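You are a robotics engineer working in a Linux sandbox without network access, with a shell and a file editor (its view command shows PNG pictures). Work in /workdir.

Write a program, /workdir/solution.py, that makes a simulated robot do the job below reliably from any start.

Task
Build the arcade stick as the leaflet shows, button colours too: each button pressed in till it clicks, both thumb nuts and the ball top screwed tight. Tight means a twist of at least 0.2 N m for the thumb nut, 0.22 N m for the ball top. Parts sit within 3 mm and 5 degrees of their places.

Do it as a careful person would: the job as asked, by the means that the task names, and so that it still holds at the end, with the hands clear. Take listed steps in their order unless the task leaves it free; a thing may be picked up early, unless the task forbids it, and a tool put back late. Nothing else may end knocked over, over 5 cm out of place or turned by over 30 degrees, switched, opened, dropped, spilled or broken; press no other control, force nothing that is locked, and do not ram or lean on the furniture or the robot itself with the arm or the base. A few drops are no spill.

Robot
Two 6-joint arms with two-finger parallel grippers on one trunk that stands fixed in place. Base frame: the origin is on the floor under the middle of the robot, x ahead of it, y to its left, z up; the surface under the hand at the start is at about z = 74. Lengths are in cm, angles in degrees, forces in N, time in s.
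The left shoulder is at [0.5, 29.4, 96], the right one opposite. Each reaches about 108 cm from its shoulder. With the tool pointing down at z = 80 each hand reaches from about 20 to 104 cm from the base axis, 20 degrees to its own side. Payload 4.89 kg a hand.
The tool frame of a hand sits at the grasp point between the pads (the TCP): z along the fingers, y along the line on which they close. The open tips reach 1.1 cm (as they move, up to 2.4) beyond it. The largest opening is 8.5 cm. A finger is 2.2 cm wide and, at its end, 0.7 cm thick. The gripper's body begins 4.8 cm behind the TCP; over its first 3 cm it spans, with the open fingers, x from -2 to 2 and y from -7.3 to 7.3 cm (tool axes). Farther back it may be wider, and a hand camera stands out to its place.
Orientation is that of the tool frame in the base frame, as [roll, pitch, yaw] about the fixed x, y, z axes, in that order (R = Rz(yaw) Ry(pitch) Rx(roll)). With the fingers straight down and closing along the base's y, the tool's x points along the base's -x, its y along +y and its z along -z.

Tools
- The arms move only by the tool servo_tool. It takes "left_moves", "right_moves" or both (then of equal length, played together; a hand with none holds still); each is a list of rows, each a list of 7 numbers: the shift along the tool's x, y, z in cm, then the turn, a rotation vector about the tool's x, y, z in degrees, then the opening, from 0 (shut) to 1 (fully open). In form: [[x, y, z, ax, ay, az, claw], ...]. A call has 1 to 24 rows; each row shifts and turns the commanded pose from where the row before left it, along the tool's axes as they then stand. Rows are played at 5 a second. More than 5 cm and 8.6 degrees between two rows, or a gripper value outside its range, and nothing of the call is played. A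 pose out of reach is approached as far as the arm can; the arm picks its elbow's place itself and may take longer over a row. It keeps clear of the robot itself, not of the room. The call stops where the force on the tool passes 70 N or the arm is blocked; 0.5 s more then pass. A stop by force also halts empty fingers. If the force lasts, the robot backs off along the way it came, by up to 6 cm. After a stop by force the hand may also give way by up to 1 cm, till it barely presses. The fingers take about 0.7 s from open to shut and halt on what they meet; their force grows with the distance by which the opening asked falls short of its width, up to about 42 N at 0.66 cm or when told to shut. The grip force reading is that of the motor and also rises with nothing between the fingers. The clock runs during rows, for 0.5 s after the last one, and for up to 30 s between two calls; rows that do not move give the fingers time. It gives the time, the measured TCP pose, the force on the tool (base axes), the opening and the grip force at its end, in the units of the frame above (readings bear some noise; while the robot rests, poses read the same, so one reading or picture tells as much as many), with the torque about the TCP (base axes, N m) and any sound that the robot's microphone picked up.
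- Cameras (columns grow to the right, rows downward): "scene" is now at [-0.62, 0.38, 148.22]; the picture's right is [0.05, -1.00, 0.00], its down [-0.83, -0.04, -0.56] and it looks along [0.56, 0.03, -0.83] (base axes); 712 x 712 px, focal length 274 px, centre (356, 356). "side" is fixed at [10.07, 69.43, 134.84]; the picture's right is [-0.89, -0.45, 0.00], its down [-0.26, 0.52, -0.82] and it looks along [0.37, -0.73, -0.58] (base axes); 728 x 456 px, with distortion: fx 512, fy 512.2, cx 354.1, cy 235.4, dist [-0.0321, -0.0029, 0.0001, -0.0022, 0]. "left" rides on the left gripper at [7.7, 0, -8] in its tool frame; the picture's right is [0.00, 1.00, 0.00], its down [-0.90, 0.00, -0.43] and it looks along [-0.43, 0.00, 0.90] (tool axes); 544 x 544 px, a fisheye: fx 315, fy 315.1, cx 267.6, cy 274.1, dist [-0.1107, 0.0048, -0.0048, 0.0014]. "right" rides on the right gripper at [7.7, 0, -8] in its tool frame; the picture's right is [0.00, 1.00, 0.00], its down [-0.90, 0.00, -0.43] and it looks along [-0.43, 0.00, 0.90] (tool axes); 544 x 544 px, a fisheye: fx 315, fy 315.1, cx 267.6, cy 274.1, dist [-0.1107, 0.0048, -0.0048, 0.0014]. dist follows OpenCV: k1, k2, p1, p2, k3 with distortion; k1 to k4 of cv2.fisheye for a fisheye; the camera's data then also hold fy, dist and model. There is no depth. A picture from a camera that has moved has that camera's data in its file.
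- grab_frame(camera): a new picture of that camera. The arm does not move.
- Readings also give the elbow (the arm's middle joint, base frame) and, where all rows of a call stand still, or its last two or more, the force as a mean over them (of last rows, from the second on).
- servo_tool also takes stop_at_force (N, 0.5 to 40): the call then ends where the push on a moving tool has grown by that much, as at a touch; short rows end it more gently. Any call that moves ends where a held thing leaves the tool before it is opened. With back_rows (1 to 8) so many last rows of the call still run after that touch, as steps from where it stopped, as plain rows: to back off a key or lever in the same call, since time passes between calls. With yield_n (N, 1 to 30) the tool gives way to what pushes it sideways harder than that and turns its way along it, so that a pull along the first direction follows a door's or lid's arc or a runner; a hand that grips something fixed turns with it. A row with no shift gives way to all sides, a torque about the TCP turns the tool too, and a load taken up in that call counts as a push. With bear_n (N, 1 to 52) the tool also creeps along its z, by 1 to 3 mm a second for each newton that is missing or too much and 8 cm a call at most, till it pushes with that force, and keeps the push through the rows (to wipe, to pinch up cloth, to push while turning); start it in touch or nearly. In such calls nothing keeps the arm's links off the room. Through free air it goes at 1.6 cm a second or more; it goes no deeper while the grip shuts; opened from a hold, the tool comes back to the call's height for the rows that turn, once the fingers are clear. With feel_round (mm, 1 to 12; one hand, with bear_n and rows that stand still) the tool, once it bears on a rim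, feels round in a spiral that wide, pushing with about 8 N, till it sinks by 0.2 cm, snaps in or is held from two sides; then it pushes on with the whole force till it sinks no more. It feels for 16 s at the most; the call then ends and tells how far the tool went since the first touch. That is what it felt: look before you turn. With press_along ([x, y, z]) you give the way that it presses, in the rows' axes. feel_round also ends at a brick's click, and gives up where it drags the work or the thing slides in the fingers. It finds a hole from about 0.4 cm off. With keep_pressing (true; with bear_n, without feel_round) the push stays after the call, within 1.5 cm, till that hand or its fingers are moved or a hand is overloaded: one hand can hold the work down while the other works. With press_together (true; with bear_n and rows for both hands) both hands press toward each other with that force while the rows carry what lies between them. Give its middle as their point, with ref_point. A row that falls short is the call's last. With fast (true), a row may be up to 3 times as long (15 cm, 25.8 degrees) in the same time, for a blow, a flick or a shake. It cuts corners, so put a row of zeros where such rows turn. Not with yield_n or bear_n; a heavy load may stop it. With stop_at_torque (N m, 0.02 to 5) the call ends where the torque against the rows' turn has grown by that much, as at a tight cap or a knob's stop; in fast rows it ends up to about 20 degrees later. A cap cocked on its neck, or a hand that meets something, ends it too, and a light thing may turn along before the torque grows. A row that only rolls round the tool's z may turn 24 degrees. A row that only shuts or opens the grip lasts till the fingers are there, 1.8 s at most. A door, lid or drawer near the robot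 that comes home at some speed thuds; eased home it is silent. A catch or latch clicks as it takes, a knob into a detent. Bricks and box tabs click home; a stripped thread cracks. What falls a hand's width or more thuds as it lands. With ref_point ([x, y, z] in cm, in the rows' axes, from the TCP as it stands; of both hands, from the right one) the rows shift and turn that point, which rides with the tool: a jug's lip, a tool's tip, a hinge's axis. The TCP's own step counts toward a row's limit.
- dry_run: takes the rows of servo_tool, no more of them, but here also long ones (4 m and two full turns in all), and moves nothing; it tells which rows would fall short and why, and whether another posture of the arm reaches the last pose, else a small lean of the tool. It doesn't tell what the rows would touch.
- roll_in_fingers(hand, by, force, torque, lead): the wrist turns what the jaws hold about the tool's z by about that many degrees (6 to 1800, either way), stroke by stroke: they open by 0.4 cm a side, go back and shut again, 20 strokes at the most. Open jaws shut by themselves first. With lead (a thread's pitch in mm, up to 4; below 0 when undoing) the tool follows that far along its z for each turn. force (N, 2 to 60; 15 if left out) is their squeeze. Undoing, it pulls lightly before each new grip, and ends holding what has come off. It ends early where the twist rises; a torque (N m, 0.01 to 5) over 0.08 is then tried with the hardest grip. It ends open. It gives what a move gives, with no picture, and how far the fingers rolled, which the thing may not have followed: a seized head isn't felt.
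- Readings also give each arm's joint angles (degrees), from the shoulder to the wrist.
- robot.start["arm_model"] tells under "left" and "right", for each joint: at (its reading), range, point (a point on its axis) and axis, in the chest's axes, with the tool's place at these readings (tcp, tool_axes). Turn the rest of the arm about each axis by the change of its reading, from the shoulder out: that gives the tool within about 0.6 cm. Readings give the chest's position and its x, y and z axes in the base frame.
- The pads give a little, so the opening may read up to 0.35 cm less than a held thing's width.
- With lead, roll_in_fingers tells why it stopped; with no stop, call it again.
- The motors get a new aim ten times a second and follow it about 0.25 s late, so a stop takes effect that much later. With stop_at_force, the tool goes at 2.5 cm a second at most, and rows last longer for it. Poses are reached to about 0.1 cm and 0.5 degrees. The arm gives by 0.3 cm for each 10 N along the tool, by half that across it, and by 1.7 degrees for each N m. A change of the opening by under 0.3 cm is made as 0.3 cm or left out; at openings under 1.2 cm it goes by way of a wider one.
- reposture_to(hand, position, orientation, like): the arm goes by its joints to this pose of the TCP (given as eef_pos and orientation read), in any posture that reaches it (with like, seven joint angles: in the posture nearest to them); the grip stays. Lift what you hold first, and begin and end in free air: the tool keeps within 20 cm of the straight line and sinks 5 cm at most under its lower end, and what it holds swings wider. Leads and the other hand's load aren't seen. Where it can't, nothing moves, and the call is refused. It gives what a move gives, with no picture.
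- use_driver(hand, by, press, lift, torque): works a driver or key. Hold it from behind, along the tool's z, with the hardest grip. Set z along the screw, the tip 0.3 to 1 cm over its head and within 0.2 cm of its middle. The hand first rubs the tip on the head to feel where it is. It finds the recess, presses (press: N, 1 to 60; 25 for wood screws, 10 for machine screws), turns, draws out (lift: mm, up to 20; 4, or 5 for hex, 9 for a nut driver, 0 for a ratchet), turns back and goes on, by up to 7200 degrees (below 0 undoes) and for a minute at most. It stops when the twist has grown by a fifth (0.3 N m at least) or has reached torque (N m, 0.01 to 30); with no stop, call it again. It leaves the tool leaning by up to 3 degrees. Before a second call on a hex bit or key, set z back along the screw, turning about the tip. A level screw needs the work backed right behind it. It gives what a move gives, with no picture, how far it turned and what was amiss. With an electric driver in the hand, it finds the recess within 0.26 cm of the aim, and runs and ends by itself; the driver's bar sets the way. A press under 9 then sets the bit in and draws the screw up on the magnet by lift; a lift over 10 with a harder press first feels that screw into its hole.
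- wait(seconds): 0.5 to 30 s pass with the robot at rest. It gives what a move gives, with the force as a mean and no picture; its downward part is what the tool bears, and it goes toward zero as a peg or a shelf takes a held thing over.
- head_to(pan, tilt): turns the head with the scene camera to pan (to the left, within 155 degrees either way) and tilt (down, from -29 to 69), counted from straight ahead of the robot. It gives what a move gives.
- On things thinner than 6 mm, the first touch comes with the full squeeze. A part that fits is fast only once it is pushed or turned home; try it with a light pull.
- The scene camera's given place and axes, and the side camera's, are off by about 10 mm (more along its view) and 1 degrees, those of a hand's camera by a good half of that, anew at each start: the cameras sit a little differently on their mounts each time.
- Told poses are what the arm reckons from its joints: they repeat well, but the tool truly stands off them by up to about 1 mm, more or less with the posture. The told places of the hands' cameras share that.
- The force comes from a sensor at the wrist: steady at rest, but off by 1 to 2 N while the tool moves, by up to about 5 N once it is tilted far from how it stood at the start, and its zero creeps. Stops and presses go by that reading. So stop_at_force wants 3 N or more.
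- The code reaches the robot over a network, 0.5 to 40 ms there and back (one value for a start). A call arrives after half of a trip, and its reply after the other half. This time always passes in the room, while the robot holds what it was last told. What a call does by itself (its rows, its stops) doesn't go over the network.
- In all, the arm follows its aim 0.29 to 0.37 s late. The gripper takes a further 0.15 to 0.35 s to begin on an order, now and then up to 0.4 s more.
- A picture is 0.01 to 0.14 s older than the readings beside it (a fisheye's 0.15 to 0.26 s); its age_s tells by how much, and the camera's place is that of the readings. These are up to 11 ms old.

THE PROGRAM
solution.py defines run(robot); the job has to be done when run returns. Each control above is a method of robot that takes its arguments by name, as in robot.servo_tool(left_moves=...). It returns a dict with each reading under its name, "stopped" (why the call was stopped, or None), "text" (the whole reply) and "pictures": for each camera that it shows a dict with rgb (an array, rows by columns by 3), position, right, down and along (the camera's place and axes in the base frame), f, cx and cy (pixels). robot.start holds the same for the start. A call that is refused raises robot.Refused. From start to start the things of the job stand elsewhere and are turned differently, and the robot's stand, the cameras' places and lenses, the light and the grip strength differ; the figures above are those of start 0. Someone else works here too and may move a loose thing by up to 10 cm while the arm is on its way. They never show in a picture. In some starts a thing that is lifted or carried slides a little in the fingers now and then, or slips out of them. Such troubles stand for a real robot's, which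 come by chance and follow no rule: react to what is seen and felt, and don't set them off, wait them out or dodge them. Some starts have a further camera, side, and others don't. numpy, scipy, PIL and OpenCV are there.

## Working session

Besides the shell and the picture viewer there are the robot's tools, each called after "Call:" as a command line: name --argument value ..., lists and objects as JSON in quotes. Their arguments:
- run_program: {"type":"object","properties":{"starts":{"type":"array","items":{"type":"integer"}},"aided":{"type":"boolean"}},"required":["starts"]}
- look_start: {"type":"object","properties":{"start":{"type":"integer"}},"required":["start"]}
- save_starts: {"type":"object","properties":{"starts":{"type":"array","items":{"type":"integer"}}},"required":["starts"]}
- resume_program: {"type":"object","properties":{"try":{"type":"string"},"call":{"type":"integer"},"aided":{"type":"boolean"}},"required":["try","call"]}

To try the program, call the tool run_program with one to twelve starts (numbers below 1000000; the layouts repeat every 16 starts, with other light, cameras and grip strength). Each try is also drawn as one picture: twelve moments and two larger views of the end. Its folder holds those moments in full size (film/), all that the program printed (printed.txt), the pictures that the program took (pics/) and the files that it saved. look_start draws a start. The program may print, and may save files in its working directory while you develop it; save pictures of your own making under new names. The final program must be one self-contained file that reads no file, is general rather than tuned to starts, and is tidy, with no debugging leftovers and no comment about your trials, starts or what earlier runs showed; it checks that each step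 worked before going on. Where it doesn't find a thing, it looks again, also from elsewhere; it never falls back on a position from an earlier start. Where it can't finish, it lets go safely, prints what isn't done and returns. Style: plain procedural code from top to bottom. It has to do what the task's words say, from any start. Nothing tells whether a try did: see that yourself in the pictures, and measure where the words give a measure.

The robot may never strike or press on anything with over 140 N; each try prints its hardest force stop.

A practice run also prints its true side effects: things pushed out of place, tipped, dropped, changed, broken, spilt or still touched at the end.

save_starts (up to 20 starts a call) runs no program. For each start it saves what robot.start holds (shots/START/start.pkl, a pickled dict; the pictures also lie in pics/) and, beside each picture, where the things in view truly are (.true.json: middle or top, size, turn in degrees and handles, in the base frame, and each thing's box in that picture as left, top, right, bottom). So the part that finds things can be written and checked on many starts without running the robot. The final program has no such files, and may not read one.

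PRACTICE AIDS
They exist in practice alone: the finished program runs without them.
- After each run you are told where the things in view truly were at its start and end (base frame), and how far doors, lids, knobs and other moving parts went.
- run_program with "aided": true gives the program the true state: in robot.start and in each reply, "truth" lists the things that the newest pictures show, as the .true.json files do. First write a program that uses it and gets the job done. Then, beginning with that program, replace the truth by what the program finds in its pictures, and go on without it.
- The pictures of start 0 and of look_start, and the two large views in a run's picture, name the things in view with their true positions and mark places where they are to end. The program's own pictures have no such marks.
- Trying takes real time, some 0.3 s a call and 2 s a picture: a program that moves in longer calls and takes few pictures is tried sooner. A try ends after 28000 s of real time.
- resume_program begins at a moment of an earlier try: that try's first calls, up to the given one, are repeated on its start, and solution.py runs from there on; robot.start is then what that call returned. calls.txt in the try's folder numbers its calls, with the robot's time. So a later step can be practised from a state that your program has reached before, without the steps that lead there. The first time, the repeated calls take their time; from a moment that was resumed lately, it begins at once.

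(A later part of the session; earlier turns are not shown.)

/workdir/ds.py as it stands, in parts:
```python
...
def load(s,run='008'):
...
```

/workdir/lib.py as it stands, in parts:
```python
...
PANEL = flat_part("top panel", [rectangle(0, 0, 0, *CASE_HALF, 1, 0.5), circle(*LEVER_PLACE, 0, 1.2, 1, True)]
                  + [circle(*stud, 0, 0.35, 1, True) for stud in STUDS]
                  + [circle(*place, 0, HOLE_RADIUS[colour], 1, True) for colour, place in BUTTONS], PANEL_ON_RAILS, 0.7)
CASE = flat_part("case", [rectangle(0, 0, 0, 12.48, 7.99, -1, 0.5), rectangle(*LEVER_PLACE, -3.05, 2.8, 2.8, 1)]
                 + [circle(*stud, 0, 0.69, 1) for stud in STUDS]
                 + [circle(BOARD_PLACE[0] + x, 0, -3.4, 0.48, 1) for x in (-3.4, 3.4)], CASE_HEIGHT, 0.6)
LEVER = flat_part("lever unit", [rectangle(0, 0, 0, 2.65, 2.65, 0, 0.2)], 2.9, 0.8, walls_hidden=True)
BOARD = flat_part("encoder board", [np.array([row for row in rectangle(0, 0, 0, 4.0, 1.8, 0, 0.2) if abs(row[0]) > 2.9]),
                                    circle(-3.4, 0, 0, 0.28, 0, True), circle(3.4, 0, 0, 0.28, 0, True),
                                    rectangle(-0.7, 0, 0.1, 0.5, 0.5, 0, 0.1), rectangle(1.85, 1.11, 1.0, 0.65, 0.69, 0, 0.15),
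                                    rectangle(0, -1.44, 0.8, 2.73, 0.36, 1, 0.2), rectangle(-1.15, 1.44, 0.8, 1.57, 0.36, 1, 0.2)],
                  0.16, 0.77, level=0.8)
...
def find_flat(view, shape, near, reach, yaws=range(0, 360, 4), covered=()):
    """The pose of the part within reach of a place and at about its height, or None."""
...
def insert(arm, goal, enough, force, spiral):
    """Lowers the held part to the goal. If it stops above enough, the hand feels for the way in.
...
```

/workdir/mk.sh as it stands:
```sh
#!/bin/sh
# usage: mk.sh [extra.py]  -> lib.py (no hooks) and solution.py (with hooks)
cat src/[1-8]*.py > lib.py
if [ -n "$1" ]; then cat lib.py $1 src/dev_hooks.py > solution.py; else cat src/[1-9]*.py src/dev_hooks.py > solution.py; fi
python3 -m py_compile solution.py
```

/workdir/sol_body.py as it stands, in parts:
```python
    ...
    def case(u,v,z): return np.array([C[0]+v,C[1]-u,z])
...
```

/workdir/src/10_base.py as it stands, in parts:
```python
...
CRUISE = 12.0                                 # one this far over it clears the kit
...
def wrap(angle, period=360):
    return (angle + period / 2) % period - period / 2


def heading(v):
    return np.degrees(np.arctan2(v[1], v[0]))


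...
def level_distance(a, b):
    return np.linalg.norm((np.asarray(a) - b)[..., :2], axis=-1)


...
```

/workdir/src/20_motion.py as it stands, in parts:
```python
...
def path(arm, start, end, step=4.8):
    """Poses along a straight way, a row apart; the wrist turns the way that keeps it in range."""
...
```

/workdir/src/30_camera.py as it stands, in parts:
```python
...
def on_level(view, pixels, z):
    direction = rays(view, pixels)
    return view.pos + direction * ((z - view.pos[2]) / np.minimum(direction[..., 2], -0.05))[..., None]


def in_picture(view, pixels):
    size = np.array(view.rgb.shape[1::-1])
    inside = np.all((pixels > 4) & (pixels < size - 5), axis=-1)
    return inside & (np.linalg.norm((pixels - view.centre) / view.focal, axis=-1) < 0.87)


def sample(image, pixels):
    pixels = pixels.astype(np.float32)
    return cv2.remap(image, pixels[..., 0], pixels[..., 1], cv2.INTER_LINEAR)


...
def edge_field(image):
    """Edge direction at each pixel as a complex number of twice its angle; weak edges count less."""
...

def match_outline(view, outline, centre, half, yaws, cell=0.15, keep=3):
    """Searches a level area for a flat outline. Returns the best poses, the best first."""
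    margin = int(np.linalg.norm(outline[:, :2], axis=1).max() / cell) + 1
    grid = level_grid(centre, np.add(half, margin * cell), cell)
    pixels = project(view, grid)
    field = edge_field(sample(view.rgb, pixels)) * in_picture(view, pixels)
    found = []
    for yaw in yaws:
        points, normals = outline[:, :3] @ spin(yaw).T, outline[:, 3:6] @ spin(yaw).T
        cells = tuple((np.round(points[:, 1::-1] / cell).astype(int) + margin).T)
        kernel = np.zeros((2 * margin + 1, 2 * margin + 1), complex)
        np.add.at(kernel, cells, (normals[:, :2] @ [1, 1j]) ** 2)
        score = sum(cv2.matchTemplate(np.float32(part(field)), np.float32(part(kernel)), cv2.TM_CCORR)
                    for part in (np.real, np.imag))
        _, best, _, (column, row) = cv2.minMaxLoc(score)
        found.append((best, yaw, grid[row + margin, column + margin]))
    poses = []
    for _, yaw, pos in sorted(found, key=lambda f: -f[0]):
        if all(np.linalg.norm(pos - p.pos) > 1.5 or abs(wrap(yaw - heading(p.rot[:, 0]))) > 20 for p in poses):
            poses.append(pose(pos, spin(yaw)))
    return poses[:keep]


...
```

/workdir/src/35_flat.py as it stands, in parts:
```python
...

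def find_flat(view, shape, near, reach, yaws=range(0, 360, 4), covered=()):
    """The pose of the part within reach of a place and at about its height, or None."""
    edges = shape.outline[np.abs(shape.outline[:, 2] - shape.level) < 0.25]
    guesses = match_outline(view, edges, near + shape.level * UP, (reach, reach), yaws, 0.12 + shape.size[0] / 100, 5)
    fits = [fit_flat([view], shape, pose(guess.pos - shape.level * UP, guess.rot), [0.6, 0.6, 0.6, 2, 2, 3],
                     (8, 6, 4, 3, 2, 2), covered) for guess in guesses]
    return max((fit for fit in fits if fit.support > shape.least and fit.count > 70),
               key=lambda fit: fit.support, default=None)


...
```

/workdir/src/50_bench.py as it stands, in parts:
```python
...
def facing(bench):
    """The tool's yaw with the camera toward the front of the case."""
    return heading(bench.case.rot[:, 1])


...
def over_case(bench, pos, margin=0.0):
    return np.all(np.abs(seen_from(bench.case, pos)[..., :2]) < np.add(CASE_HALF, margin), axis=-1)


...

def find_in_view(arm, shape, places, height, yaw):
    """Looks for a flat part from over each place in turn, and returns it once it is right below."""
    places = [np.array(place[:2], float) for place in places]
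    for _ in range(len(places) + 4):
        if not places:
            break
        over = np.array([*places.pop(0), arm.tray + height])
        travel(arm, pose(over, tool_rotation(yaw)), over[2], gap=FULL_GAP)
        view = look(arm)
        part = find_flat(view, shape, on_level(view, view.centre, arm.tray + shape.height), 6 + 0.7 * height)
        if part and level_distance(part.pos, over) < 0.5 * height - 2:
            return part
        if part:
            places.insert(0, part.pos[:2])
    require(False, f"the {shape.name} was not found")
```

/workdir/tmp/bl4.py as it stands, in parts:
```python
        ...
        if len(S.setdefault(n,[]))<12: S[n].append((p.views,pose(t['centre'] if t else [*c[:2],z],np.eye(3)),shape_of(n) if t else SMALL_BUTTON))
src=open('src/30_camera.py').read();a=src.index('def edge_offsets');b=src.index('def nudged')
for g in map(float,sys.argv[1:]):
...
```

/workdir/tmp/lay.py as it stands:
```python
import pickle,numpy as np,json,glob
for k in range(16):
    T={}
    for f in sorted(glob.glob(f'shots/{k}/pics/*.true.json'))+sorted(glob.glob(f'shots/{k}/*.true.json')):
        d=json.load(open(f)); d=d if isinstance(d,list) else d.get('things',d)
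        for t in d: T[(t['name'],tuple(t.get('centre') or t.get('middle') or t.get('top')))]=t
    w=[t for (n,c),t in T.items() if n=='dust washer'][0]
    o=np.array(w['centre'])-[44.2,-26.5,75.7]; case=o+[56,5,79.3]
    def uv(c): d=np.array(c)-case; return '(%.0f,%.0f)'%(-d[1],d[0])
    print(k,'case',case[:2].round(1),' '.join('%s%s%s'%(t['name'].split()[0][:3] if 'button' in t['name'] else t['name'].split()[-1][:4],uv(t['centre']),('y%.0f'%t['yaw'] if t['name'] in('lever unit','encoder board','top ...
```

```bash
cd /workdir && cat src/70_steps.py src/90_run.py src/dev_hooks.py devlib.py ds.py
```

```text
# ---------------------------------------------------------------- the steps of the leaflet

def level_pose(fit, z):
    return pose([fit.pos[0], fit.pos[1], z], spin(heading(fit.rot[:, 0])))


def get_bearings(arm, bench):
    """Finds the panel and the case, and calibrates the hand's camera on the panel."""
    places = [(52, 26), (52, 4), (52, -20), (68, 16), (38, 16)]
    bench.panel = calibrate(arm, find_in_view(arm, PANEL, places, HIGH, 0))
    arm.tray = bench.panel.pos[2] - PANEL_ON_RAILS
    case = find_in_view(arm, CASE, places[1:] + places[:1], HIGH, 0)
    case = find_in_view(arm, CASE, [case.pos], CRUISE + 4, heading(case.rot[:, 1]))
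    bench.case = level_pose(case, arm.tray + CASE_HEIGHT)


def see_case(arm, bench, view):
    fit = fit_flat([view], CASE, bench.case, [0.3, 0.3, 0.08, 0.2, 0.2, 1], covered=[(f.place, 4) for f in bench.fitted[2:]])
    if fit.support < 0.45:
        fit = find_flat(view, CASE, bench.case.pos, 11, heading(bench.case.rot[:, 0]) + np.arange(-30, 31, 3))
    require(fit, "the case is not where it was")
    bench.case = level_pose(fit, fit.pos[2])


def see_held_flat(arm, view):
    """Measures how the flat part sits in the fingers."""
    shape, expected = arm.held.shape, compose(view.tool, arm.held)
    if shape is PANEL:
        fit = find_flat(view, PANEL, expected.pos, 1.5, heading(expected.rot[:, 0]) + np.arange(-10, 11, 2))
    else:
        fit = fit_flat([view], shape, expected, [0.2, 0.2, 0.1, 1.5, 1.5, 1], (10, 6, 4, 3, 2, 2))
    require(fit and fit.support > 0.5 and tilt_of(fit) < 12, f"the {shape.name} has shifted in the fingers")
    grip = compose(inverse(view.tool), fit)
    arm.held.pos, arm.held.rot = grip.pos, grip.rot


def mount_in_case(arm, bench, shape):
    """Step 2: the lever unit into its frame, or the board onto its pins."""
    if shape is LEVER:
        place, seat, start, width, tips = LEVER_PLACE, -1.05, (-9, -16), 5.3, -0.85
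        grips = [(0, turn) for turn in (0, 90, 180, 270)]
    else:
        place, seat, start, width, tips = BOARD_PLACE, -3.33, (2, -16), 3.6, 0.0
        grips = [(shift, turn) for shift in (0, -0.8, 0.8, -1.6, 1.6) for turn in (0, 180)]
    places = bench.hints + [point_of(bench.case, x, y) for x, y in [start] + SURVEYS[1][::-1]]
    bench.hints = []
    part = find_in_view(arm, shape, places, CRUISE + 1, facing(bench))
    views = look_closely(arm, bench, part.pos)
    part = fit_flat(views, shape, part, [0.4, 0.4, 0.3, 3, 3, 3])
    require(part.support > shape.least - 0.1, f"the {shape.name} has been moved")
    bench.blobs = [b for b in bench.blobs if np.any(np.abs(seen_from(part, b.pos)[:2]) > shape.size + 0.7)]
    if tilt_of(part) < 3:
        part = level_pose(part, part.pos[2])
    options = [grip_option(compose(part, pose([shift, 0, tips + tip_reach(width)], tool_rotation(turn))), abs(shift) / 8)
               for shift, turn in grips]
    tool, gap = choose_grip(arm, bench, options, width)
    grasp(arm, bench, shape, part, tool, gap, width, tips + tip_reach(width) + shape.height)
    turn = wrap(facing(bench) - heading(-tool.rot[:, 0]) + heading(part.rot[:, 0]) - heading(bench.case.rot[:, 0]))

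    def seated(lift):
        return compose(bench.case, pose([*place, seat + lift], spin(90 * round(turn / 90) if shape is LEVER else 0)))

    carry(arm, bench, held_over(arm, seated(2.2)))
    for lift in (2.2, 1.4):
        view = look(arm)
        see_case(arm, bench, view)
        see_held_flat(arm, view)
        move(arm, held_over(arm, seated(lift - 0.2)))
    insert(arm, seated(-0.3).pos[2], seated(0.25).pos[2], 8, 2.5)
    press(arm, 10)
    release(arm, width + 1.0)
    move(arm, at_height(arm.aim, arm.tray + CRUISE + 0.5), gap=FULL_GAP)
    view = look(arm)
    see_case(arm, bench, view)
    fit = fit_flat([view], shape, seated(0), [0.3, 0.3, 0.2, 2, 2, 2])
    require(fit.support > 0.6 and np.linalg.norm(fit.pos - seated(0).pos) < 0.3, f"the {shape.name} is not seated")
    if shape is LEVER:
        bench.shaft = seen_from(bench.case, fit.pos)[:2]
        bench.fitted.append(SimpleNamespace(place=LEVER_PLACE, radius=0.7, top=3.7, colour=None))


def mount_panel(arm, bench):
    """Step 3. The fingers go into two of its holes and pinch what lies between them."""
    grips = [pose([2, 0.7, 1.15], tool_rotation(turn)) for turn in (100.4, -79.6)]

    def seated(lift):
        return pose(bench.case.pos + (PANEL_THICKNESS + lift) * UP, bench.case.rot)

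    def turn_needed(grip):
        tools = [compose(frame, grip) for frame in (bench.panel, bench.case)]
        return max(abs(yaw_and_lean(arm, tool)[0] - natural_yaw(arm, tool.pos)) for tool in tools)

    grip = min(grips, key=turn_needed)
    travel(arm, compose(seated(6), grip), arm.tray + CRUISE, gap=FULL_GAP)
    see_case(arm, bench, look(arm))
    places = [compose(bench.panel, grip).pos] + [point_of(bench.case, x, y) for x, y in SURVEYS[1][::-1]]
    bench.panel = find_in_view(arm, PANEL, places, CRUISE, heading(-compose(bench.panel, grip).rot[:, 0]))
    grasp(arm, bench, PANEL, bench.panel, compose(bench.panel, grip), 7.0, 4.85, 2.2)
    move(arm, at_height(arm.aim, arm.aim.pos[2] + 3), step=1.5)
    rails = bench.panel
    see_held_flat(arm, look(arm))
    arm.held.home = held_over(arm, rails)
    carry(arm, bench, held_over(arm, seated(5)))
    for lift in (2.4, 1.9):
        see_held_flat(arm, look(arm))
        move(arm, held_over(arm, seated(lift)), step=1.5)
    insert(arm, seated(-0.3).pos[2], seated(0.25).pos[2], 8, 2)
    press(arm, 8)
    see_held_flat(arm, look(arm))
    panel = compose(tool_pose(arm), arm.held)
    require(abs(panel.pos[2] - seated(0).pos[2]) < 0.25 and tilt_of(panel) < 1.2, "the top panel is not down on the case")
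    release(arm, 6.8)
    bench.panel, bench.closed, bench.hints = level_pose(panel, panel.pos[2]), True, []


def take_over(arm, bench):
    """The second arm calibrates its camera on the closed case and surveys the loose parts."""
    travel(arm, pose(bench.panel.pos + 14 * UP, tool_rotation(facing(bench))), arm.tray + HIGH, gap=FULL_GAP)
    panel = calibrate(arm, bench.panel)
    require(tilt_of(panel) < 1.2, "the top panel is not level")
    arm.tray = panel.pos[2] - PANEL_THICKNESS - CASE_HEIGHT
    set_panel(bench, panel)
    survey(arm, bench, SURVEYS[0])


def set_panel(bench, fit):
    bench.panel = level_pose(fit, fit.pos[2])
    bench.case = level_pose(fit, fit.pos[2] - PANEL_THICKNESS)


def see_panel(arm, bench, views):
    covered = [(thing.place, thing.radius + 0.1) for thing in bench.fitted]
    start = level_pose(bench.panel, arm.tray + CASE_HEIGHT + PANEL_THICKNESS)
    fit = fit_flat(views, PANEL, start, [0.3, 0.3, 0.08, 0.2, 0.2, 1], covered=covered)
    if fit.support < 0.5:
        fit = find_flat(views[0], PANEL, start.pos, 11, heading(start.rot[:, 0]) + np.arange(-30, 31, 3), covered)
    require(fit, "the case is not where it was")
    set_panel(bench, fit)


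def see_on_panel(arm, bench, shape, place, height):
    """Looks at an upright part that should have its middle this high over a place of the panel."""
    views = look_closely(arm, bench, point_of(bench.panel, *place))
    see_panel(arm, bench, views)
    fit = fit_edges(views, round_edges(shape), pose(point_of(bench.panel, *place, height), np.eye(3)),
                    [0.2, 0.2, 0.02 if shape is SHAFT else 0.2, 0, 0, 0], (5, 4, 3, 2, 2), 6)
    fit.pos = seen_from(bench.panel, fit.pos)
    return fit


def line_up(arm, bench, place, height):
    """Brings the held round part exactly over a place of the panel, its middle at this height.
    One picture shows both, so the errors of the arm and of the camera cancel."""
    held, rot = arm.held, tool_rotation(facing(bench))
    carry(arm, bench, pose(point_of(bench.panel, *place, height + 0.8) - rot @ held.pos, rot))
    view = look(arm)
    see_panel(arm, bench, [view])
    expected = pose(compose(view.tool, held).pos, np.eye(3))
    fit = fit_edges([view], round_edges(held.shape), expected, [0.2, 0.2, 0.08, 4, 4, 0], (9, 6, 4, 3, 2, 2), 5)
    if fit.support > 0.42:
        require(tilt_of(fit) < 6 and np.linalg.norm(fit.pos - expected.pos) < 0.45,
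                f"the {held.shape.name} sits askew in the fingers")
        held.pos = seen_from(view.tool, fit.pos)
    move(arm, pose(point_of(bench.panel, *place, height) - arm.aim.rot @ held.pos, arm.aim.rot))


def screw_on(arm, bench, shape, colour, place, caught, home, torque):
    """Sets a threaded part on its stud and turns it tight. caught and home are the heights of its
    middle over the panel when it sits on the stud's tip and when it is screwed down."""
    fetch_round(arm, bench, shape, colour)
    line_up(arm, bench, place, caught + 0.9)
    level = bench.panel.pos[2]
    insert(arm, level + caught - 0.4, level + caught + 0.2, 6, 2)
    press(arm, 6)
    arm.held = None
    for _ in range(5):
        arm.reply = arm.robot.roll_in_fingers(hand=arm.side, by=1800, force=15, torque=torque, lead=1.0)
        arm.aim = tool_pose(arm)
        arm.claw = reading(arm, "finger_gap") / FULL_GAP
        if "stopped:" in arm.reply["text"]:
            break
    tight = "torque asked for" in arm.reply["text"]
    bench.hints = [arm.aim.pos]
    release(arm, 2 * shape.radius + 1.2)
    require(tight, f"the {shape.name} did not get tight")
    move(arm, pose(arm.aim.pos, tool_rotation(facing(bench))))
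    top = point_of(bench.panel, *place, home + shape.profile[-1, 0])
    off = touch_height(arm, top, 1.0) - top[2]
    move(arm, at_height(arm.aim, arm.aim.pos[2] + 3))
    require(abs(off) < 0.25, f"the {shape.name} is not screwed home")
    bench.hints = []
    bench.fitted.append(SimpleNamespace(place=place, radius=shape.radius, top=top[2] - level, colour=colour))


def mount_button(arm, bench, colour, place):
    """Steps 5 to 7: starts the button in its hole, lets it drop and presses it till it clicks."""
    shape, home = (BIG_BUTTON, -0.62) if HOLE_RADIUS[colour] > 1.3 else (SMALL_BUTTON, -0.5)
    fetch_round(arm, bench, shape, colour)
    line_up(arm, bench, place, shape.half + 0.9)
    level = bench.panel.pos[2]
    insert(arm, level + shape.half - 0.55, level + shape.half - 0.4, 8, 3)
    arm.held = None
    set_gap(arm, 2 * shape.radius + 0.8)
    top = point_of(bench.panel, *place, home + shape.profile[-1, 0])
    bench.hints = [top]
    move(arm, at_height(arm.aim, top[2] + tip_reach(0) + 2.2))
    off = touch_height(arm, top, 1.6) - top[2]
    require(-0.3 < off < 1.5, "the button is not in its hole")
    for force in (14, 28, 40):
        off = press(arm, force) - tip_reach(0) - top[2]
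        if "snap" in arm.reply["text"] or "click" in arm.reply["text"]:
            break
    move(arm, at_height(arm.aim, arm.aim.pos[2] + 3))
    require(abs(off) < 0.2, "the button did not click in")
    bench.hints = []
    bench.fitted.append(SimpleNamespace(place=place, radius=shape.radius, top=top[2] - level, colour=colour))


def mount_sleeve(arm, bench):
    """Step 8."""
    shaft = see_on_panel(arm, bench, SHAFT, bench.shaft, 1.85)
    if shaft.support > SHAFT.least:
        bench.shaft = shaft.pos[:2]
    fetch_round(arm, bench, SLEEVE, "black")
    line_up(arm, bench, bench.shaft, 5.7)
    level = bench.panel.pos[2]
    insert(arm, level + 1.1, level + 3.0, 6, 2)
    release(arm, 2.6)
    sleeve = see_on_panel(arm, bench, SLEEVE, bench.shaft, 1.1)
    require(sleeve.support > 0.35 and abs(sleeve.pos[2] - 1.1) < 0.3, "the sleeve is not down on the shaft")


def mount_washer(arm, bench):
    """Step 9."""
    sleeve = see_on_panel(arm, bench, SLEEVE, bench.shaft, 1.1)
    place = sleeve.pos[:2] if sleeve.support > 0.35 else bench.shaft
    fetch_round(arm, bench, WASHER, "black")
    line_up(arm, bench, place, 4.3)
    level = bench.panel.pos[2]
    insert(arm, level + 0.65, level + 1.8, 4, 1.5)
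    release(arm, 4.9)
    washer = see_on_panel(arm, bench, WASHER, place, 0.1)
    require(washer.support > 0.45 and washer.pos[2] < 0.35, "the washer is not down on the panel")
    bench.fitted.append(SimpleNamespace(place=LEVER_PLACE, radius=WASHER.radius, top=0.2, colour="black"))


def park(arm):
    side = 1 if arm.side == "left" else -1
    place = np.array([46, 56 * side, max(arm.aim.pos[2], arm.tray + HIGH)])
    travel(arm, pose(place, tool_rotation(0)), place[2], gap=FULL_GAP)


def recover(arm, bench):
    """Puts back what the hand holds, or else opens it a little and lifts it."""
    try:
        if arm.held:
            put_down(arm, bench)
        elif arm.aim.pos[2] < arm.tray + CRUISE - 0.5:
            release(arm, min(FULL_GAP, max(arm.claw * FULL_GAP, reading(arm, "finger_gap") + 0.7)))
    except (RuntimeError, arm.robot.Refused) as trouble:
        print(f"While clearing the hand: {trouble}")


def run(robot):
    left, right, bench = new_arm(robot, "left"), new_arm(robot, "right"), new_bench()
    steps = [("clear the way", right, lambda arm, _: park(arm), ()),
             ("find the case and the top panel", left, get_bearings, ()),
             ("lever unit", left, mount_in_case, (LEVER,)),
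             ("encoder board", left, mount_in_case, (BOARD,)),
             ("top panel", left, mount_panel, ()),
             ("clear the way", left, lambda arm, _: park(arm), ()),
             ("find the small parts", right, take_over, ())]
    steps += [("thumb nut", right, screw_on, (NUT, "yellow", stud, 1.3, 0.7, 0.28)) for stud in STUDS]
    steps += [(f"{colour} button", right, mount_button, (colour, place)) for colour, place in BUTTONS]
    steps += [("shaft sleeve", right, mount_sleeve, ()),
              ("dust washer", right, mount_washer, ()),
              ("ball top", right, lambda arm, _: screw_on(arm, bench, BALL, "red", bench.shaft, 5.0, 4.3, 0.3), ()),
              ("clear the way", right, lambda arm, _: park(arm), ())]
    for number, (name, arm, step, details) in enumerate(steps):
        for _ in range(5):
            try:
                step(arm, bench, *details)
                break
            except (RuntimeError, robot.Refused) as trouble:
                print(f"{name}: {trouble}")
                recover(arm, bench)
        else:
            print("Not done:", ", ".join(later[0] for later in steps[number:]))
            return
    print("The arcade stick is built.")


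# ================================================================ development hooks
import json as _json, sys as _sys, time as _time, pickle as _pickle
cv2.setNumThreads(1)
_STD=('eef_pos','orientation','contact_force','torque','finger_gap','finger_force','joint angles','elbow','chest','head pan','joints allow','mean force')
_LOG=[]; _N={'call':0,'pic':0,'t':0,'truth':{}, 't0':_time.time()}
def dlog(*a):
    if not _LOG: _LOG.append(open('log.txt','a'))
    print(*a,file=_LOG[0],flush=True)
def fp(p):
    if p is None: return 'None'
    s='%s rv%s'%(np.round(p.pos,2).tolist(),np.round(rotation_vector(p.rot),1).tolist())
    if hasattr(p,'support'): s+=' sup %.2f n%d'%(p.support,p.count)
    return s
def _stack():
    f=_sys._getframe(2);n=[]
    while f and f.f_code.co_name!='run':
        if f.f_code.co_name not in('play','<listcomp>','<genexpr>','wrapped','inner'): n.append(f.f_code.co_name)
        f=f.f_back
    return '<'.join(n[:3])
class _Proxy:
    def __init__(s,robot): s._r=robot; s.start=robot.start; s.Refused=robot.Refused; _truth(robot.start)
    def __getattr__(s,name):
        fn=getattr(s._r,name)
        def wrapped(**k):
            _N['call']+=1
            try: r=fn(**k)
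            except Exception as e:
                dlog('#%d'%_N['call'],name,'RAISED',repr(e)[:300]); raise
            _N['last']=r
            if name=='dry_run': dlog('#%d'%_N['call'],'dry',r['text'][:200].replace('\n',' | ')); return r
            if name!='grab_frame':
                h=k.get('hand') or ('left' if 'left_moves' in k else 'right')
                extra=[l for l in r['text'].split('\n') if l.strip() and not l.startswith('t:') and not any(x in l.split(':')[0] for x in _STD)]
                ex=' | '.join(extra).replace('the force on the tool changed by as much as was asked; the commanded pose now lies on the row\'s line, as far along as the tool got','TOUCH')
                o={a:b for a,b in k.items() if not a.endswith('_moves') and a!='hand'}
                _N['t']=r['t']
                dlog('#%d %.0f/%.0f %s %s'%(_N['call'],r['t'],_time.time()-_N['t0'],h[0].upper(),_stack()),o or '',r[h+'_eef_pos'],r[h+'_orientation'],'F',r[h+'_contact_force'],'Tz',r[h+'_torque'][2],'g',r[h+'_finger_gap'],r[h+'_finger_force'],ex)
            _truth(r)
            return r
        return wrapped
def _truth(r):
    new=[]
    for t in r.get('truth') or []:
        key=(t['name'],tuple(t['centre']),t['yaw'],t['tilt'])
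        if key not in _N['truth']: _N['truth'][key]=1; new.append('%s %s y%.0f t%.0f'%(t['name'].replace(' arcade button',''),t['centre'],t['yaw'],t['tilt']))
    if new: dlog('      TRUTH','; '.join(new))
_look=look
def look(arm):
    v=_look(arm); _N['pic']+=1; v.id=_N['pic']
    d=dict(vars(v)); d['rgb']=None; d['mount']=arm.mount; d['side']=arm.side; d['tray']=arm.tray; d['truth']=_N['last'].get('truth'); d['where']=_stack()
    d={k:(vars(x) if isinstance(x,SimpleNamespace) else x) for k,x in d.items()}
    _pickle.dump(d,open('views.pk','ab'))
    dlog('#%d'%_N['call'],'    pic',v.id,d['where'])
    return v
_run=run
def run(robot):
    _run(_Proxy(robot))
    print('cpu %.0f s, real %.0f s'%(_time.process_time(),_time.time()-_N['t0']))
import pickle,json,glob,os,numpy as np,cv2
from types import SimpleNamespace
def views(d):
    metas=[(f,json.load(open(f))) for f in sorted(glob.glob(d+'/pics/*.json')) if 'true' not in f and not os.path.basename(f).startswith('000') and ('left' in f or 'right' in f)]
    out={};f=open(d+'/views.pk','rb');k=0
    while True:
        try: v=pickle.load(f)
        except EOFError: break
        for n in('told','tool'): v[n]=SimpleNamespace(**v[n])
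        for j in range(k,len(metas)):
            if np.allclose(metas[j][1]['position'],v['told'].pos,atol=2e-3):
                v['file']=metas[j][0][:-4]+'png';k=j+1;break
        else: continue
        out[v['id']]=SimpleNamespace(**v)
    return out
def ld(v):
    if v.rgb is None: v.rgb=np.ascontiguousarray(cv2.imread(v.file)[...,::-1])
    return v
def save(n,im): cv2.imwrite(n,np.ascontiguousarray(im[...,::-1]) if im.ndim==3 else im)
def tile(ims,cols):
    ims=list(ims)
    while len(ims)%cols: ims.append(0*ims[0])
    return np.vstack([np.hstack(ims[i:i+cols]) for i in range(0,len(ims),cols)])
def label(im,t):
    im=np.ascontiguousarray(im);cv2.putText(im,str(t),(3,13),0,.45,(0,0,0),3);cv2.putText(im,str(t),(3,13),0,.45,(255,255,0));return im
def bright(im,g=.75): return (255*(im/255.)**g).astype(np.uint8)
if __name__=='__main__':
    import sys
    V=views(sys.argv[1]);cols=int(sys.argv[2]);sc=float(sys.argv[3]);b=list(map(int,sys.argv[4].split(',')))
    save('tmp/a.png',tile([label(cv2.resize(bright(ld(V[int(i)]).rgb[::-1,::-1][b[1]:b[3],b[0]:b[2]]),None,fx=sc,fy=sc,interpolation=cv2.INTER_CUBIC),i) for i in sys.argv[5:]],cols))
# dataset access: close-look pairs with touch-equivalent mount correction
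import re,pickle,os
from lib import *; from devlib import *
STARTS=[18,19,20,21,23,24,26,27,28,29,30,31]
def load(s,run='008'):
    d=f'runs/{run}_start{s}';V=views(d);log=open(d+'/log.txt').read()
    cal=[eval(m) for m in re.findall(r'^calib \[.*?\] (\[.*?\])',log,re.M)]
    case=pose(eval(re.search(r'^case (\[.*?\])',log,re.M).group(1)),spin(-90))
    for v in V.values():
        if v.mount.any(): v.pos=v.pos-[0,0,cal[v.side=='right'][2]-76.8]
    C=[v for v in V.values() if 'close' in v.where and v.side=='right']
    pairs=[]
    for a,b in zip(C[::2],C[1::2]):
        T=[t for t in (a.truth or [])+(b.truth or []) if np.hypot(*(np.array(t['centre'][:2])-a.tool.pos[:2]))<1]
        pairs.append(SimpleNamespace(views=[a,b],truth=T[0] if T else None,at=a.tool.pos,start=s))
    return SimpleNamespace(V=V,pairs=pairs,case=case)
def crop(v,p,half=45,sc=3,g=.8):
    c=project(v,np.array(p,float));x,y=int(c[0]),int(c[1])
    im=np.pad(ld(v).rgb,((half,half),(half,half),(0,0)))[y:y+2*half,x:x+2*half]
    return bright(cv2.resize(im,None,fx=sc,fy=sc,interpolation=cv2.INTER_CUBIC),g),lambda px:tuple(np.round((px-[x-half,y-half]+.5)*sc-.5).astype(int).tolist())
def shape_of(name):
    return {'button':BIG_BUTTON,'nut':NUT,'sleeve':SLEEVE,'washer':WASHER,'top':BALL}[name.split()[-1]]
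def overlay(v,edges_of,f,half=44,sc=3,txt=''):
    im,to=crop(v,f.pos,half,sc);im=np.ascontiguousarray(im)
    px,n,seen=projected_edges(v,edges_of(v,f),f)
    for q in px[seen]: cv2.circle(im,to(q),1,(255,0,255),-1)
    return label(im[::-1,::-1],txt)
def tilt(f): return angle_between(f.rot[:,2],UP)
```

```bash
cd /workdir && cat > undef.py <<'E'
import ast,builtins,sys,symtable
src=open(sys.argv[1]).read()
top=symtable.symtable(src,'x','exec')
g={s.get_name() for s in top.get_symbols() if s.is_assigned() or s.is_imported() or s.is_namespace()}
used=set()
def walk(t):
    for s in t.get_symbols():
        if s.is_global() or t is top:
            if s.is_referenced():
                used.add(s.get_name())
                if s.get_name() not in g and not hasattr(builtins,s.get_name()): print('UNDEF',s.get_name(),'in',t.get_name(),t.get_lineno())
        elif s.is_local() and not s.is_referenced() and not s.get_name().startswith('_') and not any(s.get_name() in c.get_frees() for c in t.get_children() if isinstance(c,symtable.Function)) and s.get_name()!='.0': print('unused local',s.get_name(),'in',t.get_name())
    for c in t.get_children(): walk(c)
walk(top)
print('unused globals',sorted(g-used))
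E
./mk.sh; cat src/[1-9]*.py > tmp/all.py; python3 undef.py tmp/all.py
cat > tmp/t1.py <<'E'
import sys,time; sys.path.insert(0,'.')
from ds import *
cv2.setNumThreads(1)
for s in map(int,sys.argv[1:]):
    D=load(s);V=D.V
    for v in V.values(): ld(v)
    def tr(name,v):
        return next((t for t in (v.truth or []) if name in t['name']),None)
    out=[]
    t0=time.time()
    for shape,name,ids,h in [(PANEL,'panel',[1],30),(CASE,'case',[15],16),(LEVER,'lever',[9,10],13),(BOARD,'board',[13,14],13)]:
        for i in ids:
            v=V[i]
            f=find_flat(v,shape,on_level(v,v.centre,74.6+shape.height),6+0.7*h)
            t=tr(name,v)
            out.append('%s%d %s'%(name,i,'None' if f is None else '%.2f d%s y%.0f'%(f.support,np.round(f.pos[:2]-t['centre'][:2],2) if t else '?',wrap(heading(f.rot[:,0])-t['yaw']) if t else 0)))
    print(s,' | '.join(out),'%.1fs'%(time.time()-t0),flush=True)
E
export OMP_NUM_THREADS=1; (python3 tmp/t1.py 18 19 20 21 23 24 > tmp/o1 2>&1 & python3 tmp/t1.py 26 27 28 29 30 31 > tmp/o2 2>&1; wait); cat tmp/o1 tmp/o2
```

```text
unused local line in edge_offsets
unused local image in edge_offsets
unused local f in misses
unused local covered in find_flat
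unused local outward in edges_of
unused local least_tilt in fit_round
unused local reach in fit_round
unused local near in recognise
unused local ground in recognise
unused local place in post
unused local radius in post
unused local pos in forget_blobs
unused local radius in forget_blobs
unused local tint in likely_places
unused local blob in likely_places
unused local floor in fetch_round
unused local arm in see_case
unused local grip in turn_needed
unused globals ['run']
18 panel1 1.00 d[ 0.26 -0.27] y-0 | case15 0.66 d? y0 | lever9 1.00 d[11.75 -3.99] y-75 | lever10 0.97 d[ 0.15 -0.02] y1 | board13 0.94 d[ 0.02 -0.03] y1 | board14 0.84 d[ 0.01 -0.09] y1 2.6s
19 panel1 1.00 d[-0.24 -0.33] y1 | case15 0.63 d? y0 | lever9 0.96 d[0.06 0.06] y-180 | lever10 0.93 d[ 0.18 -0.07] y-90 | board13 0.96 d[ 0.04 -0.04] y-0 | board14 0.87 d[ 0.07 -0.06] y-0 2.7s
20 panel1 1.00 d[-0.33  0.76] y-0 | case15 0.91 d? y0 | lever9 1.00 d[11.43  0.2 ] y8 | lever10 0.96 d[0.09 0.09] y90 | board13 0.91 d[-0.05  0.08] y-0 | board14 0.97 d[-0.03  0.03] y-1 3.2s
21 panel1 1.00 d[0.37 0.1 ] y-0 | case15 0.67 d? y0 | lever9 1.00 d[14.75 -2.38] y89 | lever10 0.96 d[0.11 0.14] y89 | board13 0.92 d[-0.01  0.09] y-1 | board14 0.93 d[0.   0.09] y-1 3.2s
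23 panel1 1.00 d[-0.23 -0.1 ] y0 | case15 0.91 d? y0 | lever9 1.00 d[13.72 -4.34] y-100 | lever10 0.95 d[0.03 0.02] y-90 | board13 0.97 d[-0.1  -0.04] y-1 | board14 0.94 d[-0.15 -0.07] y-1 2.8s
24 panel1 1.00 d[ 0.08 -0.51] y0 | case15 0.74 d? y0 | lever9 1.00 d[0.04 0.12] y90 | lever10 0.94 d[ 0.19 -0.02] y-179 | board13 0.89 d[0.06 0.06] y0 | board14 0.87 d[ 0.06 -0.  ] y1 3.0s
26 panel1 1.00 d[0.39 0.32] y0 | case15 0.66 d? y0 | lever9 1.00 d[0.05 0.23] y180 | lever10 0.96 d[0.18 0.08] y-180 | board13 0.94 d[0.06 0.08] y-0 | board14 0.97 d[0.12 0.09] y0 2.6s
27 panel1 1.00 d[-0.03  0.29] y0 | case15 0.61 d? y0 | lever9 0.98 d[-0.05  0.05] y-0 | lever10 0.89 d[0.14 0.03] y-0 | board13 0.97 d[ 0.05 -0.06] y-0 | board14 0.94 d[ 0.05 -0.06] y-0 2.3s
28 panel1 1.00 d[-0.49  0.04] y-0 | case15 0.83 d? y0 | lever9 0.97 d[-0.09  0.02] y-180 | lever10 0.94 d[16.94 -0.86] y159 | board13 0.97 d[-0.09 -0.08] y0 | board14 0.89 d[-0.04 -0.13] y0 3.0s
29 panel1 1.00 d[-0.59  0.54] y0 | case15 None | lever9 1.00 d[12.17 -0.28] y173 | lever10 0.96 d[11.51 -0.06] y173 | board13 0.90 d[0.12 0.11] y-0 | board14 0.99 d[0.19 0.07] y-1 3.2s
30 panel1 1.00 d[-0.12 -0.09] y-0 | case15 0.69 d? y0 | lever9 1.00 d[14.64 -2.25] y90 | lever10 0.96 d[13.94 -1.94] y-180 | board13 0.96 d[-0.17  0.08] y0 | board14 0.90 d[-0.12  0.05] y-0 3.0s
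31 panel1 1.00 d[ 0.22 -0.95] y0 | case15 0.78 d? y0 | lever9 0.96 d[0.18 0.11] y180 | lever10 0.94 d[ 0.29 -0.02] y180 | board13 0.92 d[ 0.17 -0.02] y0 | board14 0.90 d[ 0.2 -0.1] y1 2.4s
```

```bash
cd /workdir && cat > tmp/t2.py <<'E'
import sys,time; sys.path.insert(0,'.')
from ds import *
cv2.setNumThreads(1)
CASE.least=0.2
for s in map(int,sys.argv[1:]):
    D=load(s);V=D.V
    out=[]
    for i in (1,7,8,15,16,17):
        v=ld(V[i]); h=v.tool.pos[2]-74.6
        near=on_level(v,v.centre,74.6+CASE.height)
        f=find_flat(v,CASE,near,6+0.7*h,range(-180,0,4))
        g=find_flat(v,CASE,near,6+0.7*h,range(0,180,4))
        out.append('%d h%.0f %s'%(i,h,'None' if f is None else '%.2f/%.2f d%.1f'%(f.support,g.support if g else 0,level_distance(f.pos,D.case.pos))))
    print(s,' | '.join(out),flush=True)
E
export OMP_NUM_THREADS=1; (python3 tmp/t2.py 18 19 20 21 23 24 > tmp/o1 2>&1 & python3 tmp/t2.py 26 27 28 29 30 31 > tmp/o2 2>&1; wait); cat tmp/o1 tmp/o2; python3 tmp/lay.py | head -30
```

```text
18 1 h29 0.77/0.59 d0.7 | 7 h19 0.91/0.54 d0.1 | 8 h19 0.96/0.56 d0.1 | 15 h12 0.66/0.44 d0.3 | 16 h12 0.76/0.46 d0.1 | 17 h11 0.86/0.62 d0.0
19 1 h29 0.88/0.56 d0.3 | 7 h19 0.88/0.36 d0.1 | 8 h19 0.93/0.55 d0.1 | 15 h12 0.63/0.40 d0.2 | 16 h12 0.76/0.46 d0.1 | 17 h11 0.81/0.53 d0.1
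20 1 h29 0.94/0.59 d0.8 | 7 h19 0.76/0.00 d0.3 | 8 h19 0.68/0.48 d0.2 | 15 h12 0.91/0.42 d0.0 | 16 h12 0.84/0.45 d0.1 | 17 h11 0.79/0.51 d0.2
21 1 h29 0.91/0.63 d0.3 | 7 h19 0.80/0.51 d0.2 | 8 h19 0.89/0.52 d0.0 | 15 h12 0.67/0.50 d0.4 | 16 h12 0.81/0.55 d0.1 | 17 h11 0.93/0.57 d0.2
23 1 h29 0.81/0.45 d0.3 | 7 h19 0.76/0.00 d0.3 | 8 h19 0.88/0.67 d0.2 | 15 h12 0.91/0.44 d0.1 | 16 h12 0.81/0.56 d0.1 | 17 h11 0.73/0.56 d0.2
24 1 h29 0.79/0.39 d0.6 | 7 h19 0.91/0.49 d0.2 | 8 h19 0.95/0.55 d0.1 | 15 h12 0.74/0.42 d0.3 | 16 h12 0.91/0.54 d0.0 | 17 h11 0.82/0.56 d0.1
26 1 h29 0.84/0.55 d0.5 | 7 h19 0.78/0.00 d0.2 | 8 h19 0.91/0.55 d0.1 | 15 h12 0.66/0.51 d0.5 | 16 h12 0.61/0.52 d0.5 | 17 h11 0.84/0.36 d0.1
27 1 h29 0.86/0.56 d0.3 | 7 h19 0.72/0.49 d0.2 | 8 h19 0.96/0.57 d0.1 | 15 h12 0.61/0.51 d0.3 | 16 h12 0.72/0.42 d0.1 | 17 h11 0.84/0.44 d0.0
28 1 h29 0.91/0.54 d0.6 | 7 h19 0.78/0.36 d0.0 | 8 h19 0.96/0.57 d0.2 | 15 h12 0.83/0.38 d0.1 | 16 h12 0.77/0.41 d0.2 | 17 h11 0.88/0.59 d0.1
29 1 h29 0.71/0.51 d0.4 | 7 h19 0.72/0.40 d0.2 | 8 h19 0.94/0.50 d0.1 | 15 h12 0.57/0.50 d0.5 | 16 h12 0.58/0.56 d0.3 | 17 h11 0.81/0.52 d0.2
30 1 h29 0.79/0.57 d0.2 | 7 h19 0.82/0.45 d0.1 | 8 h19 0.87/0.49 d0.2 | 15 h12 0.69/0.52 d0.4 | 16 h12 0.74/0.45 d0.2 | 17 h11 0.80/0.52 d0.2
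31 1 h29 0.79/0.53 d1.4 | 7 h19 0.85/0.48 d0.4 | 8 h19 0.97/0.57 d0.2 | 15 h12 0.78/0.50 d0.2 | 16 h12 0.85/0.51 d0.2 | 17 h11 0.77/0.50 d0.2
0 case [56.  5.] top(23,-21) blu(37,-9) blu(25,1) wash(32,-12) boar(2,-16)y-90 gre(32,1) gre(25,7) unit(-8,-21)y-5 red(25,-6) red(18,7) slee(8,-12) nut(13,-20) nut(26,-12) pane(-26,-4)y0 yel(18,-8) yel(28,16)
1 case [51.  0.] top(14,-13) blu(30,-18) blu(25,1) wash(32,-12) boar(2,-16)y-90 gre(32,1) gre(25,7) unit(-8,-13)y-157 red(19,2) red(17,10) slee(2,-12) nut(17,-22) nut(6,-10) pane(-26,-4)y0 yel(21,-7) yel(38,8)
2 case [56. 10.] top(30,-22)t152 blu(41,-14)t17 blu(25,-11) wash(32,-12) boar(1,-12)y-110 gre(23,-2) gre(29,1) unit(-11,-13)y75 red(4,-21) red(22,5) slee(22,-24)t90 nut(16,-23)t38 nut(11,-19) pane(-26,-4)y0 yel(17,-7) yel(38,13)t82
3 case [46.  5.] top(18,-21) blu(35,-18) blu(25,-6) wash(32,-12) boar(2,-16)y-90 gre(28,1) gre(25,7) unit(-10,-20)y-172 red(9,-22) red(18,7) slee(3,-22) nut(13,-16) nut(3,-11) pane(-26,-4)y0 yel(18,-6) yel(32,14)
4 case [56.  5.] top(26,-22) blu(32,-6) blu(25,1) wash(32,-12) boar(2,-16)y-90 gre(20,-21) gre(32,1) unit(-7,-12)y-9 red(25,-6) red(17,9) slee(6,-20) nut(10,-23)t37 nut(5,-11) pane(-26,-4)y0 yel(18,-6) yel(37,8)
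5 case [66. 10.] top(25,-21) blu(36,-18) blu(25,1) wash(32,-12) boar(3,-18)y-93 gre(32,1) gre(22,10) unit(-10,-16)y-90 red(25,-14) red(16,4) slee(-0,-11) nut(6,-23)t7 nut(11,-17) pane(-26,-4)y0 yel(18,-6) yel(32,16)
6 case [56. 10.] top(23,-19) blu(39,-13) blu(25,1) wash(32,-12) boar(2,-16)y-90 gre(32,1) gre(25,7) unit(-7,-14)y79 red(25,-6) red(20,8) slee(5,-12) nut(6,-22) nut(15,-21) pane(-26,-4)y0 yel(18,-6) yel(32,10)
7 case [46. 10.] top(25,-18) blu(31,-21) blu(25,1) wash(32,-12) boar(0,-14)y56 gre(32,1) gre(25,7) unit(-12,-15)y99 red(25,-6) red(16,8) slee(20,-22) nut(14,-20) nut(14,-13) pane(-26,-4)y0 yel(16,-5) yel(31,16)
8 case [46. 10.] top(22,-21) blu(32,-22) blu(25,1) wash(32,-12) boar(3,-16)y96 gre(32,1) gre(25,12)t19 unit(-12,-20)y-33 red(26,-5) red(21,-5) slee(10,12)t90 nut(10,-17) nut(16,-6) pane(-26,-4)y0 yel(3,-24)t19 yel(32,9)
9 case [51.  5.] top(23,-22) blu(38,-17) blu(25,1) wash(32,-12) boar(5,-14)y160 gre(32,1) gre(25,8) unit(-12,-18)y-89 red(26,-12) red(18,7) slee(18,-18) nut(12,-14) nut(20,-11) pane(-26,-4)y0 yel(18,-6) yel(40,2)
10 case [46. 10.] top(25,-18) blu(25,1) blu(40,1) wash(32,-12) boar(2,-16)y-90 gre(32,1) gre(25,7) unit(-8,-20)y-31 red(25,-6) red(19,6) slee(2,-20) nut(15,-23)t25 nut(14,-18) pane(-26,-4)y0 yel(18,-6) yel(30,16)
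11 case [56. 10.] top(24,-12) blu(38,-18) blu(25,1) wash(32,-12) boar(2,-16)y-90 gre(32,1) gre(25,7) unit(-10,-17)y20 red(24,-7) red(17,8) slee(24,-22) nut(-0,-22) nut(23,-18) pane(-26,-4)y0 yel(12,-12) yel(33,12)t18
12 case [56. 10.] top(23,-21) blu(30,-25)t82 blu(25,1) wash(32,-12) boar(2,-16)y-90 gre(32,1) gre(23,10) unit(-8,-19)y-69 red(25,-6) red(16,8) slee(1,-23) nut(18,-23)t40 nut(8,-17) pane(-26,-4)y0 yel(17,-6) yel(31,16)
13 case [46. 10.] top(3,-22) blu(35,-20) blu(25,4) wash(32,-12) boar(2,-16)y-90 gre(32,1) gre(27,12)t17 unit(-8,-13)y-173 red(18,-21) red(18,7) slee(14,-4) nut(9,-11) nut(20,-7) pane(-26,-4)y0 yel(15,-12) yel(39,6)
14 case [51. 10.] top(12,-22) blu(34,-21) blu(25,1) wash(32,-12) boar(2,-16)y-90 gre(19,-13) gre(32,1) unit(-10,-16)y-90 red(24,6) red(16,7) slee(25,-21) nut(2,-23)t43 nut(1,-12) pane(-26,-4)y0 yel(13,-12) yel(39,5)
15 case [56. 10.] top(17,-11) blu(35,-19) blu(25,1) wash(32,-12) boar(4,-20)y109 gre(32,1) gre(25,7) unit(-11,-21)y-35 red(25,-6) red(17,9) slee(21,-10) nut(27,-17) nut(3,-11) pane(-26,-4)y0 yel(18,-6) yel(39,8)
```

```bash
cd /workdir && python3 - <<'E'
import re
p='src/30_camera.py';s=open(p).read()
s=s.replace('''def match_outline(view, outline, centre, half, yaws, cell=0.15, keep=3):
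    """Searches a level area for a flat outline. Returns the best poses, the best first."""
''','''def match_outline(view, outline, centre, half, yaws, cell, barred=None):
    """Searches a level area for a flat outline, but not at the places for which barred holds.
    Returns the best poses, the best first."""
''')
s=s.replace('''    field = edge_field(sample(view.rgb, pixels)) * in_picture(view, pixels)
''','''    field = edge_field(sample(view.rgb, pixels)) * in_picture(view, pixels)
    if barred:
        field[barred(grid)] = 0
''')
s=s.replace("    return poses[:keep]\n","    return poses[:5]\n")
open(p,'w').write(s)
p='src/35_flat.py';s=open(p).read()
s=s.replace("def find_flat(view, shape, near, reach, yaws=range(0, 360, 4), covered=()):","def find_flat(view, shape, near, reach, yaws=range(0, 360, 4), covered=(), barred=None):")
s=s.replace("yaws, 0.12 + shape.size[0] / 100, 5)","yaws, 0.12 + shape.size[0] / 100, barred)")
open(p,'w').write(s)
p='src/50_bench.py';s=open(p).read()
s=s.replace("def find_in_view(arm, shape, places, height, yaw):","def find_in_view(arm, shape, places, height, yaw, barred=None):")
s=s.replace("arm.tray + shape.height), 6 + 0.7 * height)","arm.tray + shape.height), 6 + 0.7 * height,\n                         barred=barred)")
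open(p,'w').write(s)
p='src/70_steps.py';s=open(p).read()
s=s.replace("part = find_in_view(arm, shape, places, CRUISE + 1, facing(bench))","part = find_in_view(arm, shape, places, CRUISE + 1, facing(bench), lambda pos: over_case(bench, pos))")
s=s.replace("[case.pos], CRUISE + 4,","[case.pos], CRUISE + 7,")
open(p,'w').write(s)
E
./mk.sh
python3 - <<'E'
import pickle
from types import SimpleNamespace
r=pickle.load(open('/workdir/tmp/c1.pk','rb'));print(type(r),len(r));print(r[0] if isinstance(r,list) else list(r.items())[0])
E
```

```text
<class 'list'> 111
(18, 0, None, [namespace(pos=array([59.58739312, -5.78851547, 75.71933703]), rot=array([[ 0.27050148, -0.09407894,  0.95811174],
       [ 0.0029946 ,  0.99529116,  0.0968842 ],
       [-0.9627149 , -0.02333815,  0.26950946]]), support=np.float64(0.24242424242424243), count=32, shape='sleeve', score=np.float64(-68.0), dbg=[(-88, 0, np.float64(0.12), np.float64(-0.59)), (-68, 74, np.float64(0.24), np.float64(0.06))], dbg2=({'red': np.float64(0.0), 'yellow': np.float64(0.0), 'green': np.float64(0.0), 'blue': np.float64(0.0)}, np.float64(1.1952662721893492)), colour='white', low=np.float64(0.06217335729218121)), namespace(pos=array([58.93195243, -5.36512582, 76.0000499 ]), rot=array([[-0.40586296,  0.81270023,  0.41808324],
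       [ 0.59006458,  0.58234751, -0.55919153],
       [-0.69792482,  0.01974098, -0.71589891]]), support=np.float64(0.2033898305084746), count=24, shape='small button', score=np.float64(-69.99999999999999), dbg=[(-120, 0, np.float64(0.14), np.float64(-0.63)), (-70, 136, np.float64(0.2), np.float64(-0.05))], dbg2=({'red': np.float64(0.0), 'yellow': np.float64(0.0), 'green': np.float64(0.0), 'blue': np.float64(0.0)}, np.float64(1.2361111111111112)), colour='white', low=np.float64(-0.05073264493429974)), namespace(pos=array([58.70276479, -5.64472218, 75.34187645]), rot=array([[ 0.1620132 , -0.27426325,  0.94790896],
       [ 0.05150025,  0.96164078,  0.26943411],
       [-0.98544378,  0.00516566,  0.16992312]]), support=np.float64(0.2483221476510067), count=37, shape='thumb nut', score=np.float64(-75.0), dbg=[(-108, 0, np.float64(0.21), np.float64(-0.78)), (-75, 80, np.float64(0.25), np.float64(-0.59))], dbg2=({'red': np.float64(0.0), 'yellow': np.float64(0.0), 'green': np.float64(0.0), 'blue': np.float64(0.0)}, np.float64(1.2)), colour='white', low=np.float64(-0.5874781724571534)), namespace(pos=array([59.04719316, -4.23681539, 75.05195632]), rot=array([[ 0.58934581, -0.7892133 ,  0.17266699],
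       [ 0.73932096,  0.61303286,  0.27855921],
       [-0.32569317, -0.03651138,  0.94477028]]), support=np.float64(0.14864864864864866), count=22, shape='washer', score=np.float64(-103.99999999999999), dbg=[(-122, 0, np.float64(0.09), np.float64(-0.42)), (-104, 19, np.float64(0.15), np.float64(-0.27))], dbg2=({'red': np.float64(0.0), 'yellow': np.float64(0.0), 'green': np.float64(0.0), 'blue': np.float64(0.0)}, np.float64(1.3097345132743363)), colour='white', low=np.float64(-0.26521399228148823))])
```

```bash
cd /workdir && ls tmp/*.py | head -80; sed -n 1,40p tmp/cls.py; grep -n "TRUTH" runs/008_start18/log.txt | head -5 | cut -c1-900
```

```text
tmp/all.py
tmp/b0.py
tmp/bl.py
tmp/bl2.py
tmp/bl3.py
tmp/bl4.py
tmp/cal0.py
tmp/cls.py
tmp/cls2.py
tmp/f1.py
tmp/f2.py
tmp/f3.py
tmp/f4.py
tmp/f5.py
tmp/g1.py
tmp/g2.py
tmp/g3.py
tmp/h1.py
tmp/l1.py
tmp/lay.py
tmp/leaf.py
tmp/mont.py
tmp/odd.py
tmp/prof.py
tmp/sh.py
tmp/t1.py
tmp/t2.py
tmp/tr.py
import sys; sys.path.insert(0,'/workdir')
from ds import *
out=[]
for s in map(int,sys.argv[2:]):
    D=load(s)
    for k,p in enumerate(D.pairs):
        t=p.truth;[ld(v) for v in p.views];n=t['name'] if t else ''
        sh=(BIG_BUTTON,BALL) if 'red' in n or 'ball' in n else (BIG_BUTTON,NUT) if 'yellow' in n else (BIG_BUTTON,NUT,SMALL_BUTTON) if 'nut' in n else (BIG_BUTTON,) if 'button' in n else (SMALL_BUTTON,SLEEVE,WASHER,NUT)
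        fs=[fit_round(p.views,x,p.at+[.3,-.3,0],74.6) for x in sh]
        for f in fs:
            f.colour=colour_of(p.views,f);f.low=f.pos[2]-resting_height(f.shape,f.rot[:,2])-74.6
            if f.shape is BALL and 'ball' in n:
                for v in p.views: h=hole_in_ball(v,f);print(s,'hole %.2f'%f.dbg3,h if h is None else (angle_between(-h,UP).round(),heading(h).round()))
            f.shape=f.shape.name
        out.append((s,k,t,sorted(fs,key=lambda f:-f.score)))
pickle.dump(out,open(sys.argv[1],'wb'))
1:      TRUTH encoder board [43.5, 9.0, 75.2] y-110 t0; lever unit [43.3, 21.3, 78.6] y75 t0; top panel [51.5, 35.5, 76.6] y0 t0; shaft sleeve [31.9, -12.0, 74.6] y-86 t90; dust washer [44.2, -21.5, 75.7] y-90 t0; thumb nut [32.9, -6.3, 75.0] y36 t38; thumb nut [37.0, -1.0, 75.3] y-90 t0; ball top [34.4, -20.1, 76.3] y-110 t152; blue [45.4, -15.0, 76.0] y88 t0; blue [41.9, -31.2, 75.7] y172 t17; red [60.9, -11.7, 76.0] y163 t0; red [34.7, 6.2, 76.0] y-167 t0; yellow [68.8, -28.0, 75.6] y-125 t82; yellow [48.6, -6.8, 76.0] y-95 t0; green [56.6, -18.8, 76.0] y-15 t0; green [54.0, -12.8, 76.0] y-117 t0
```

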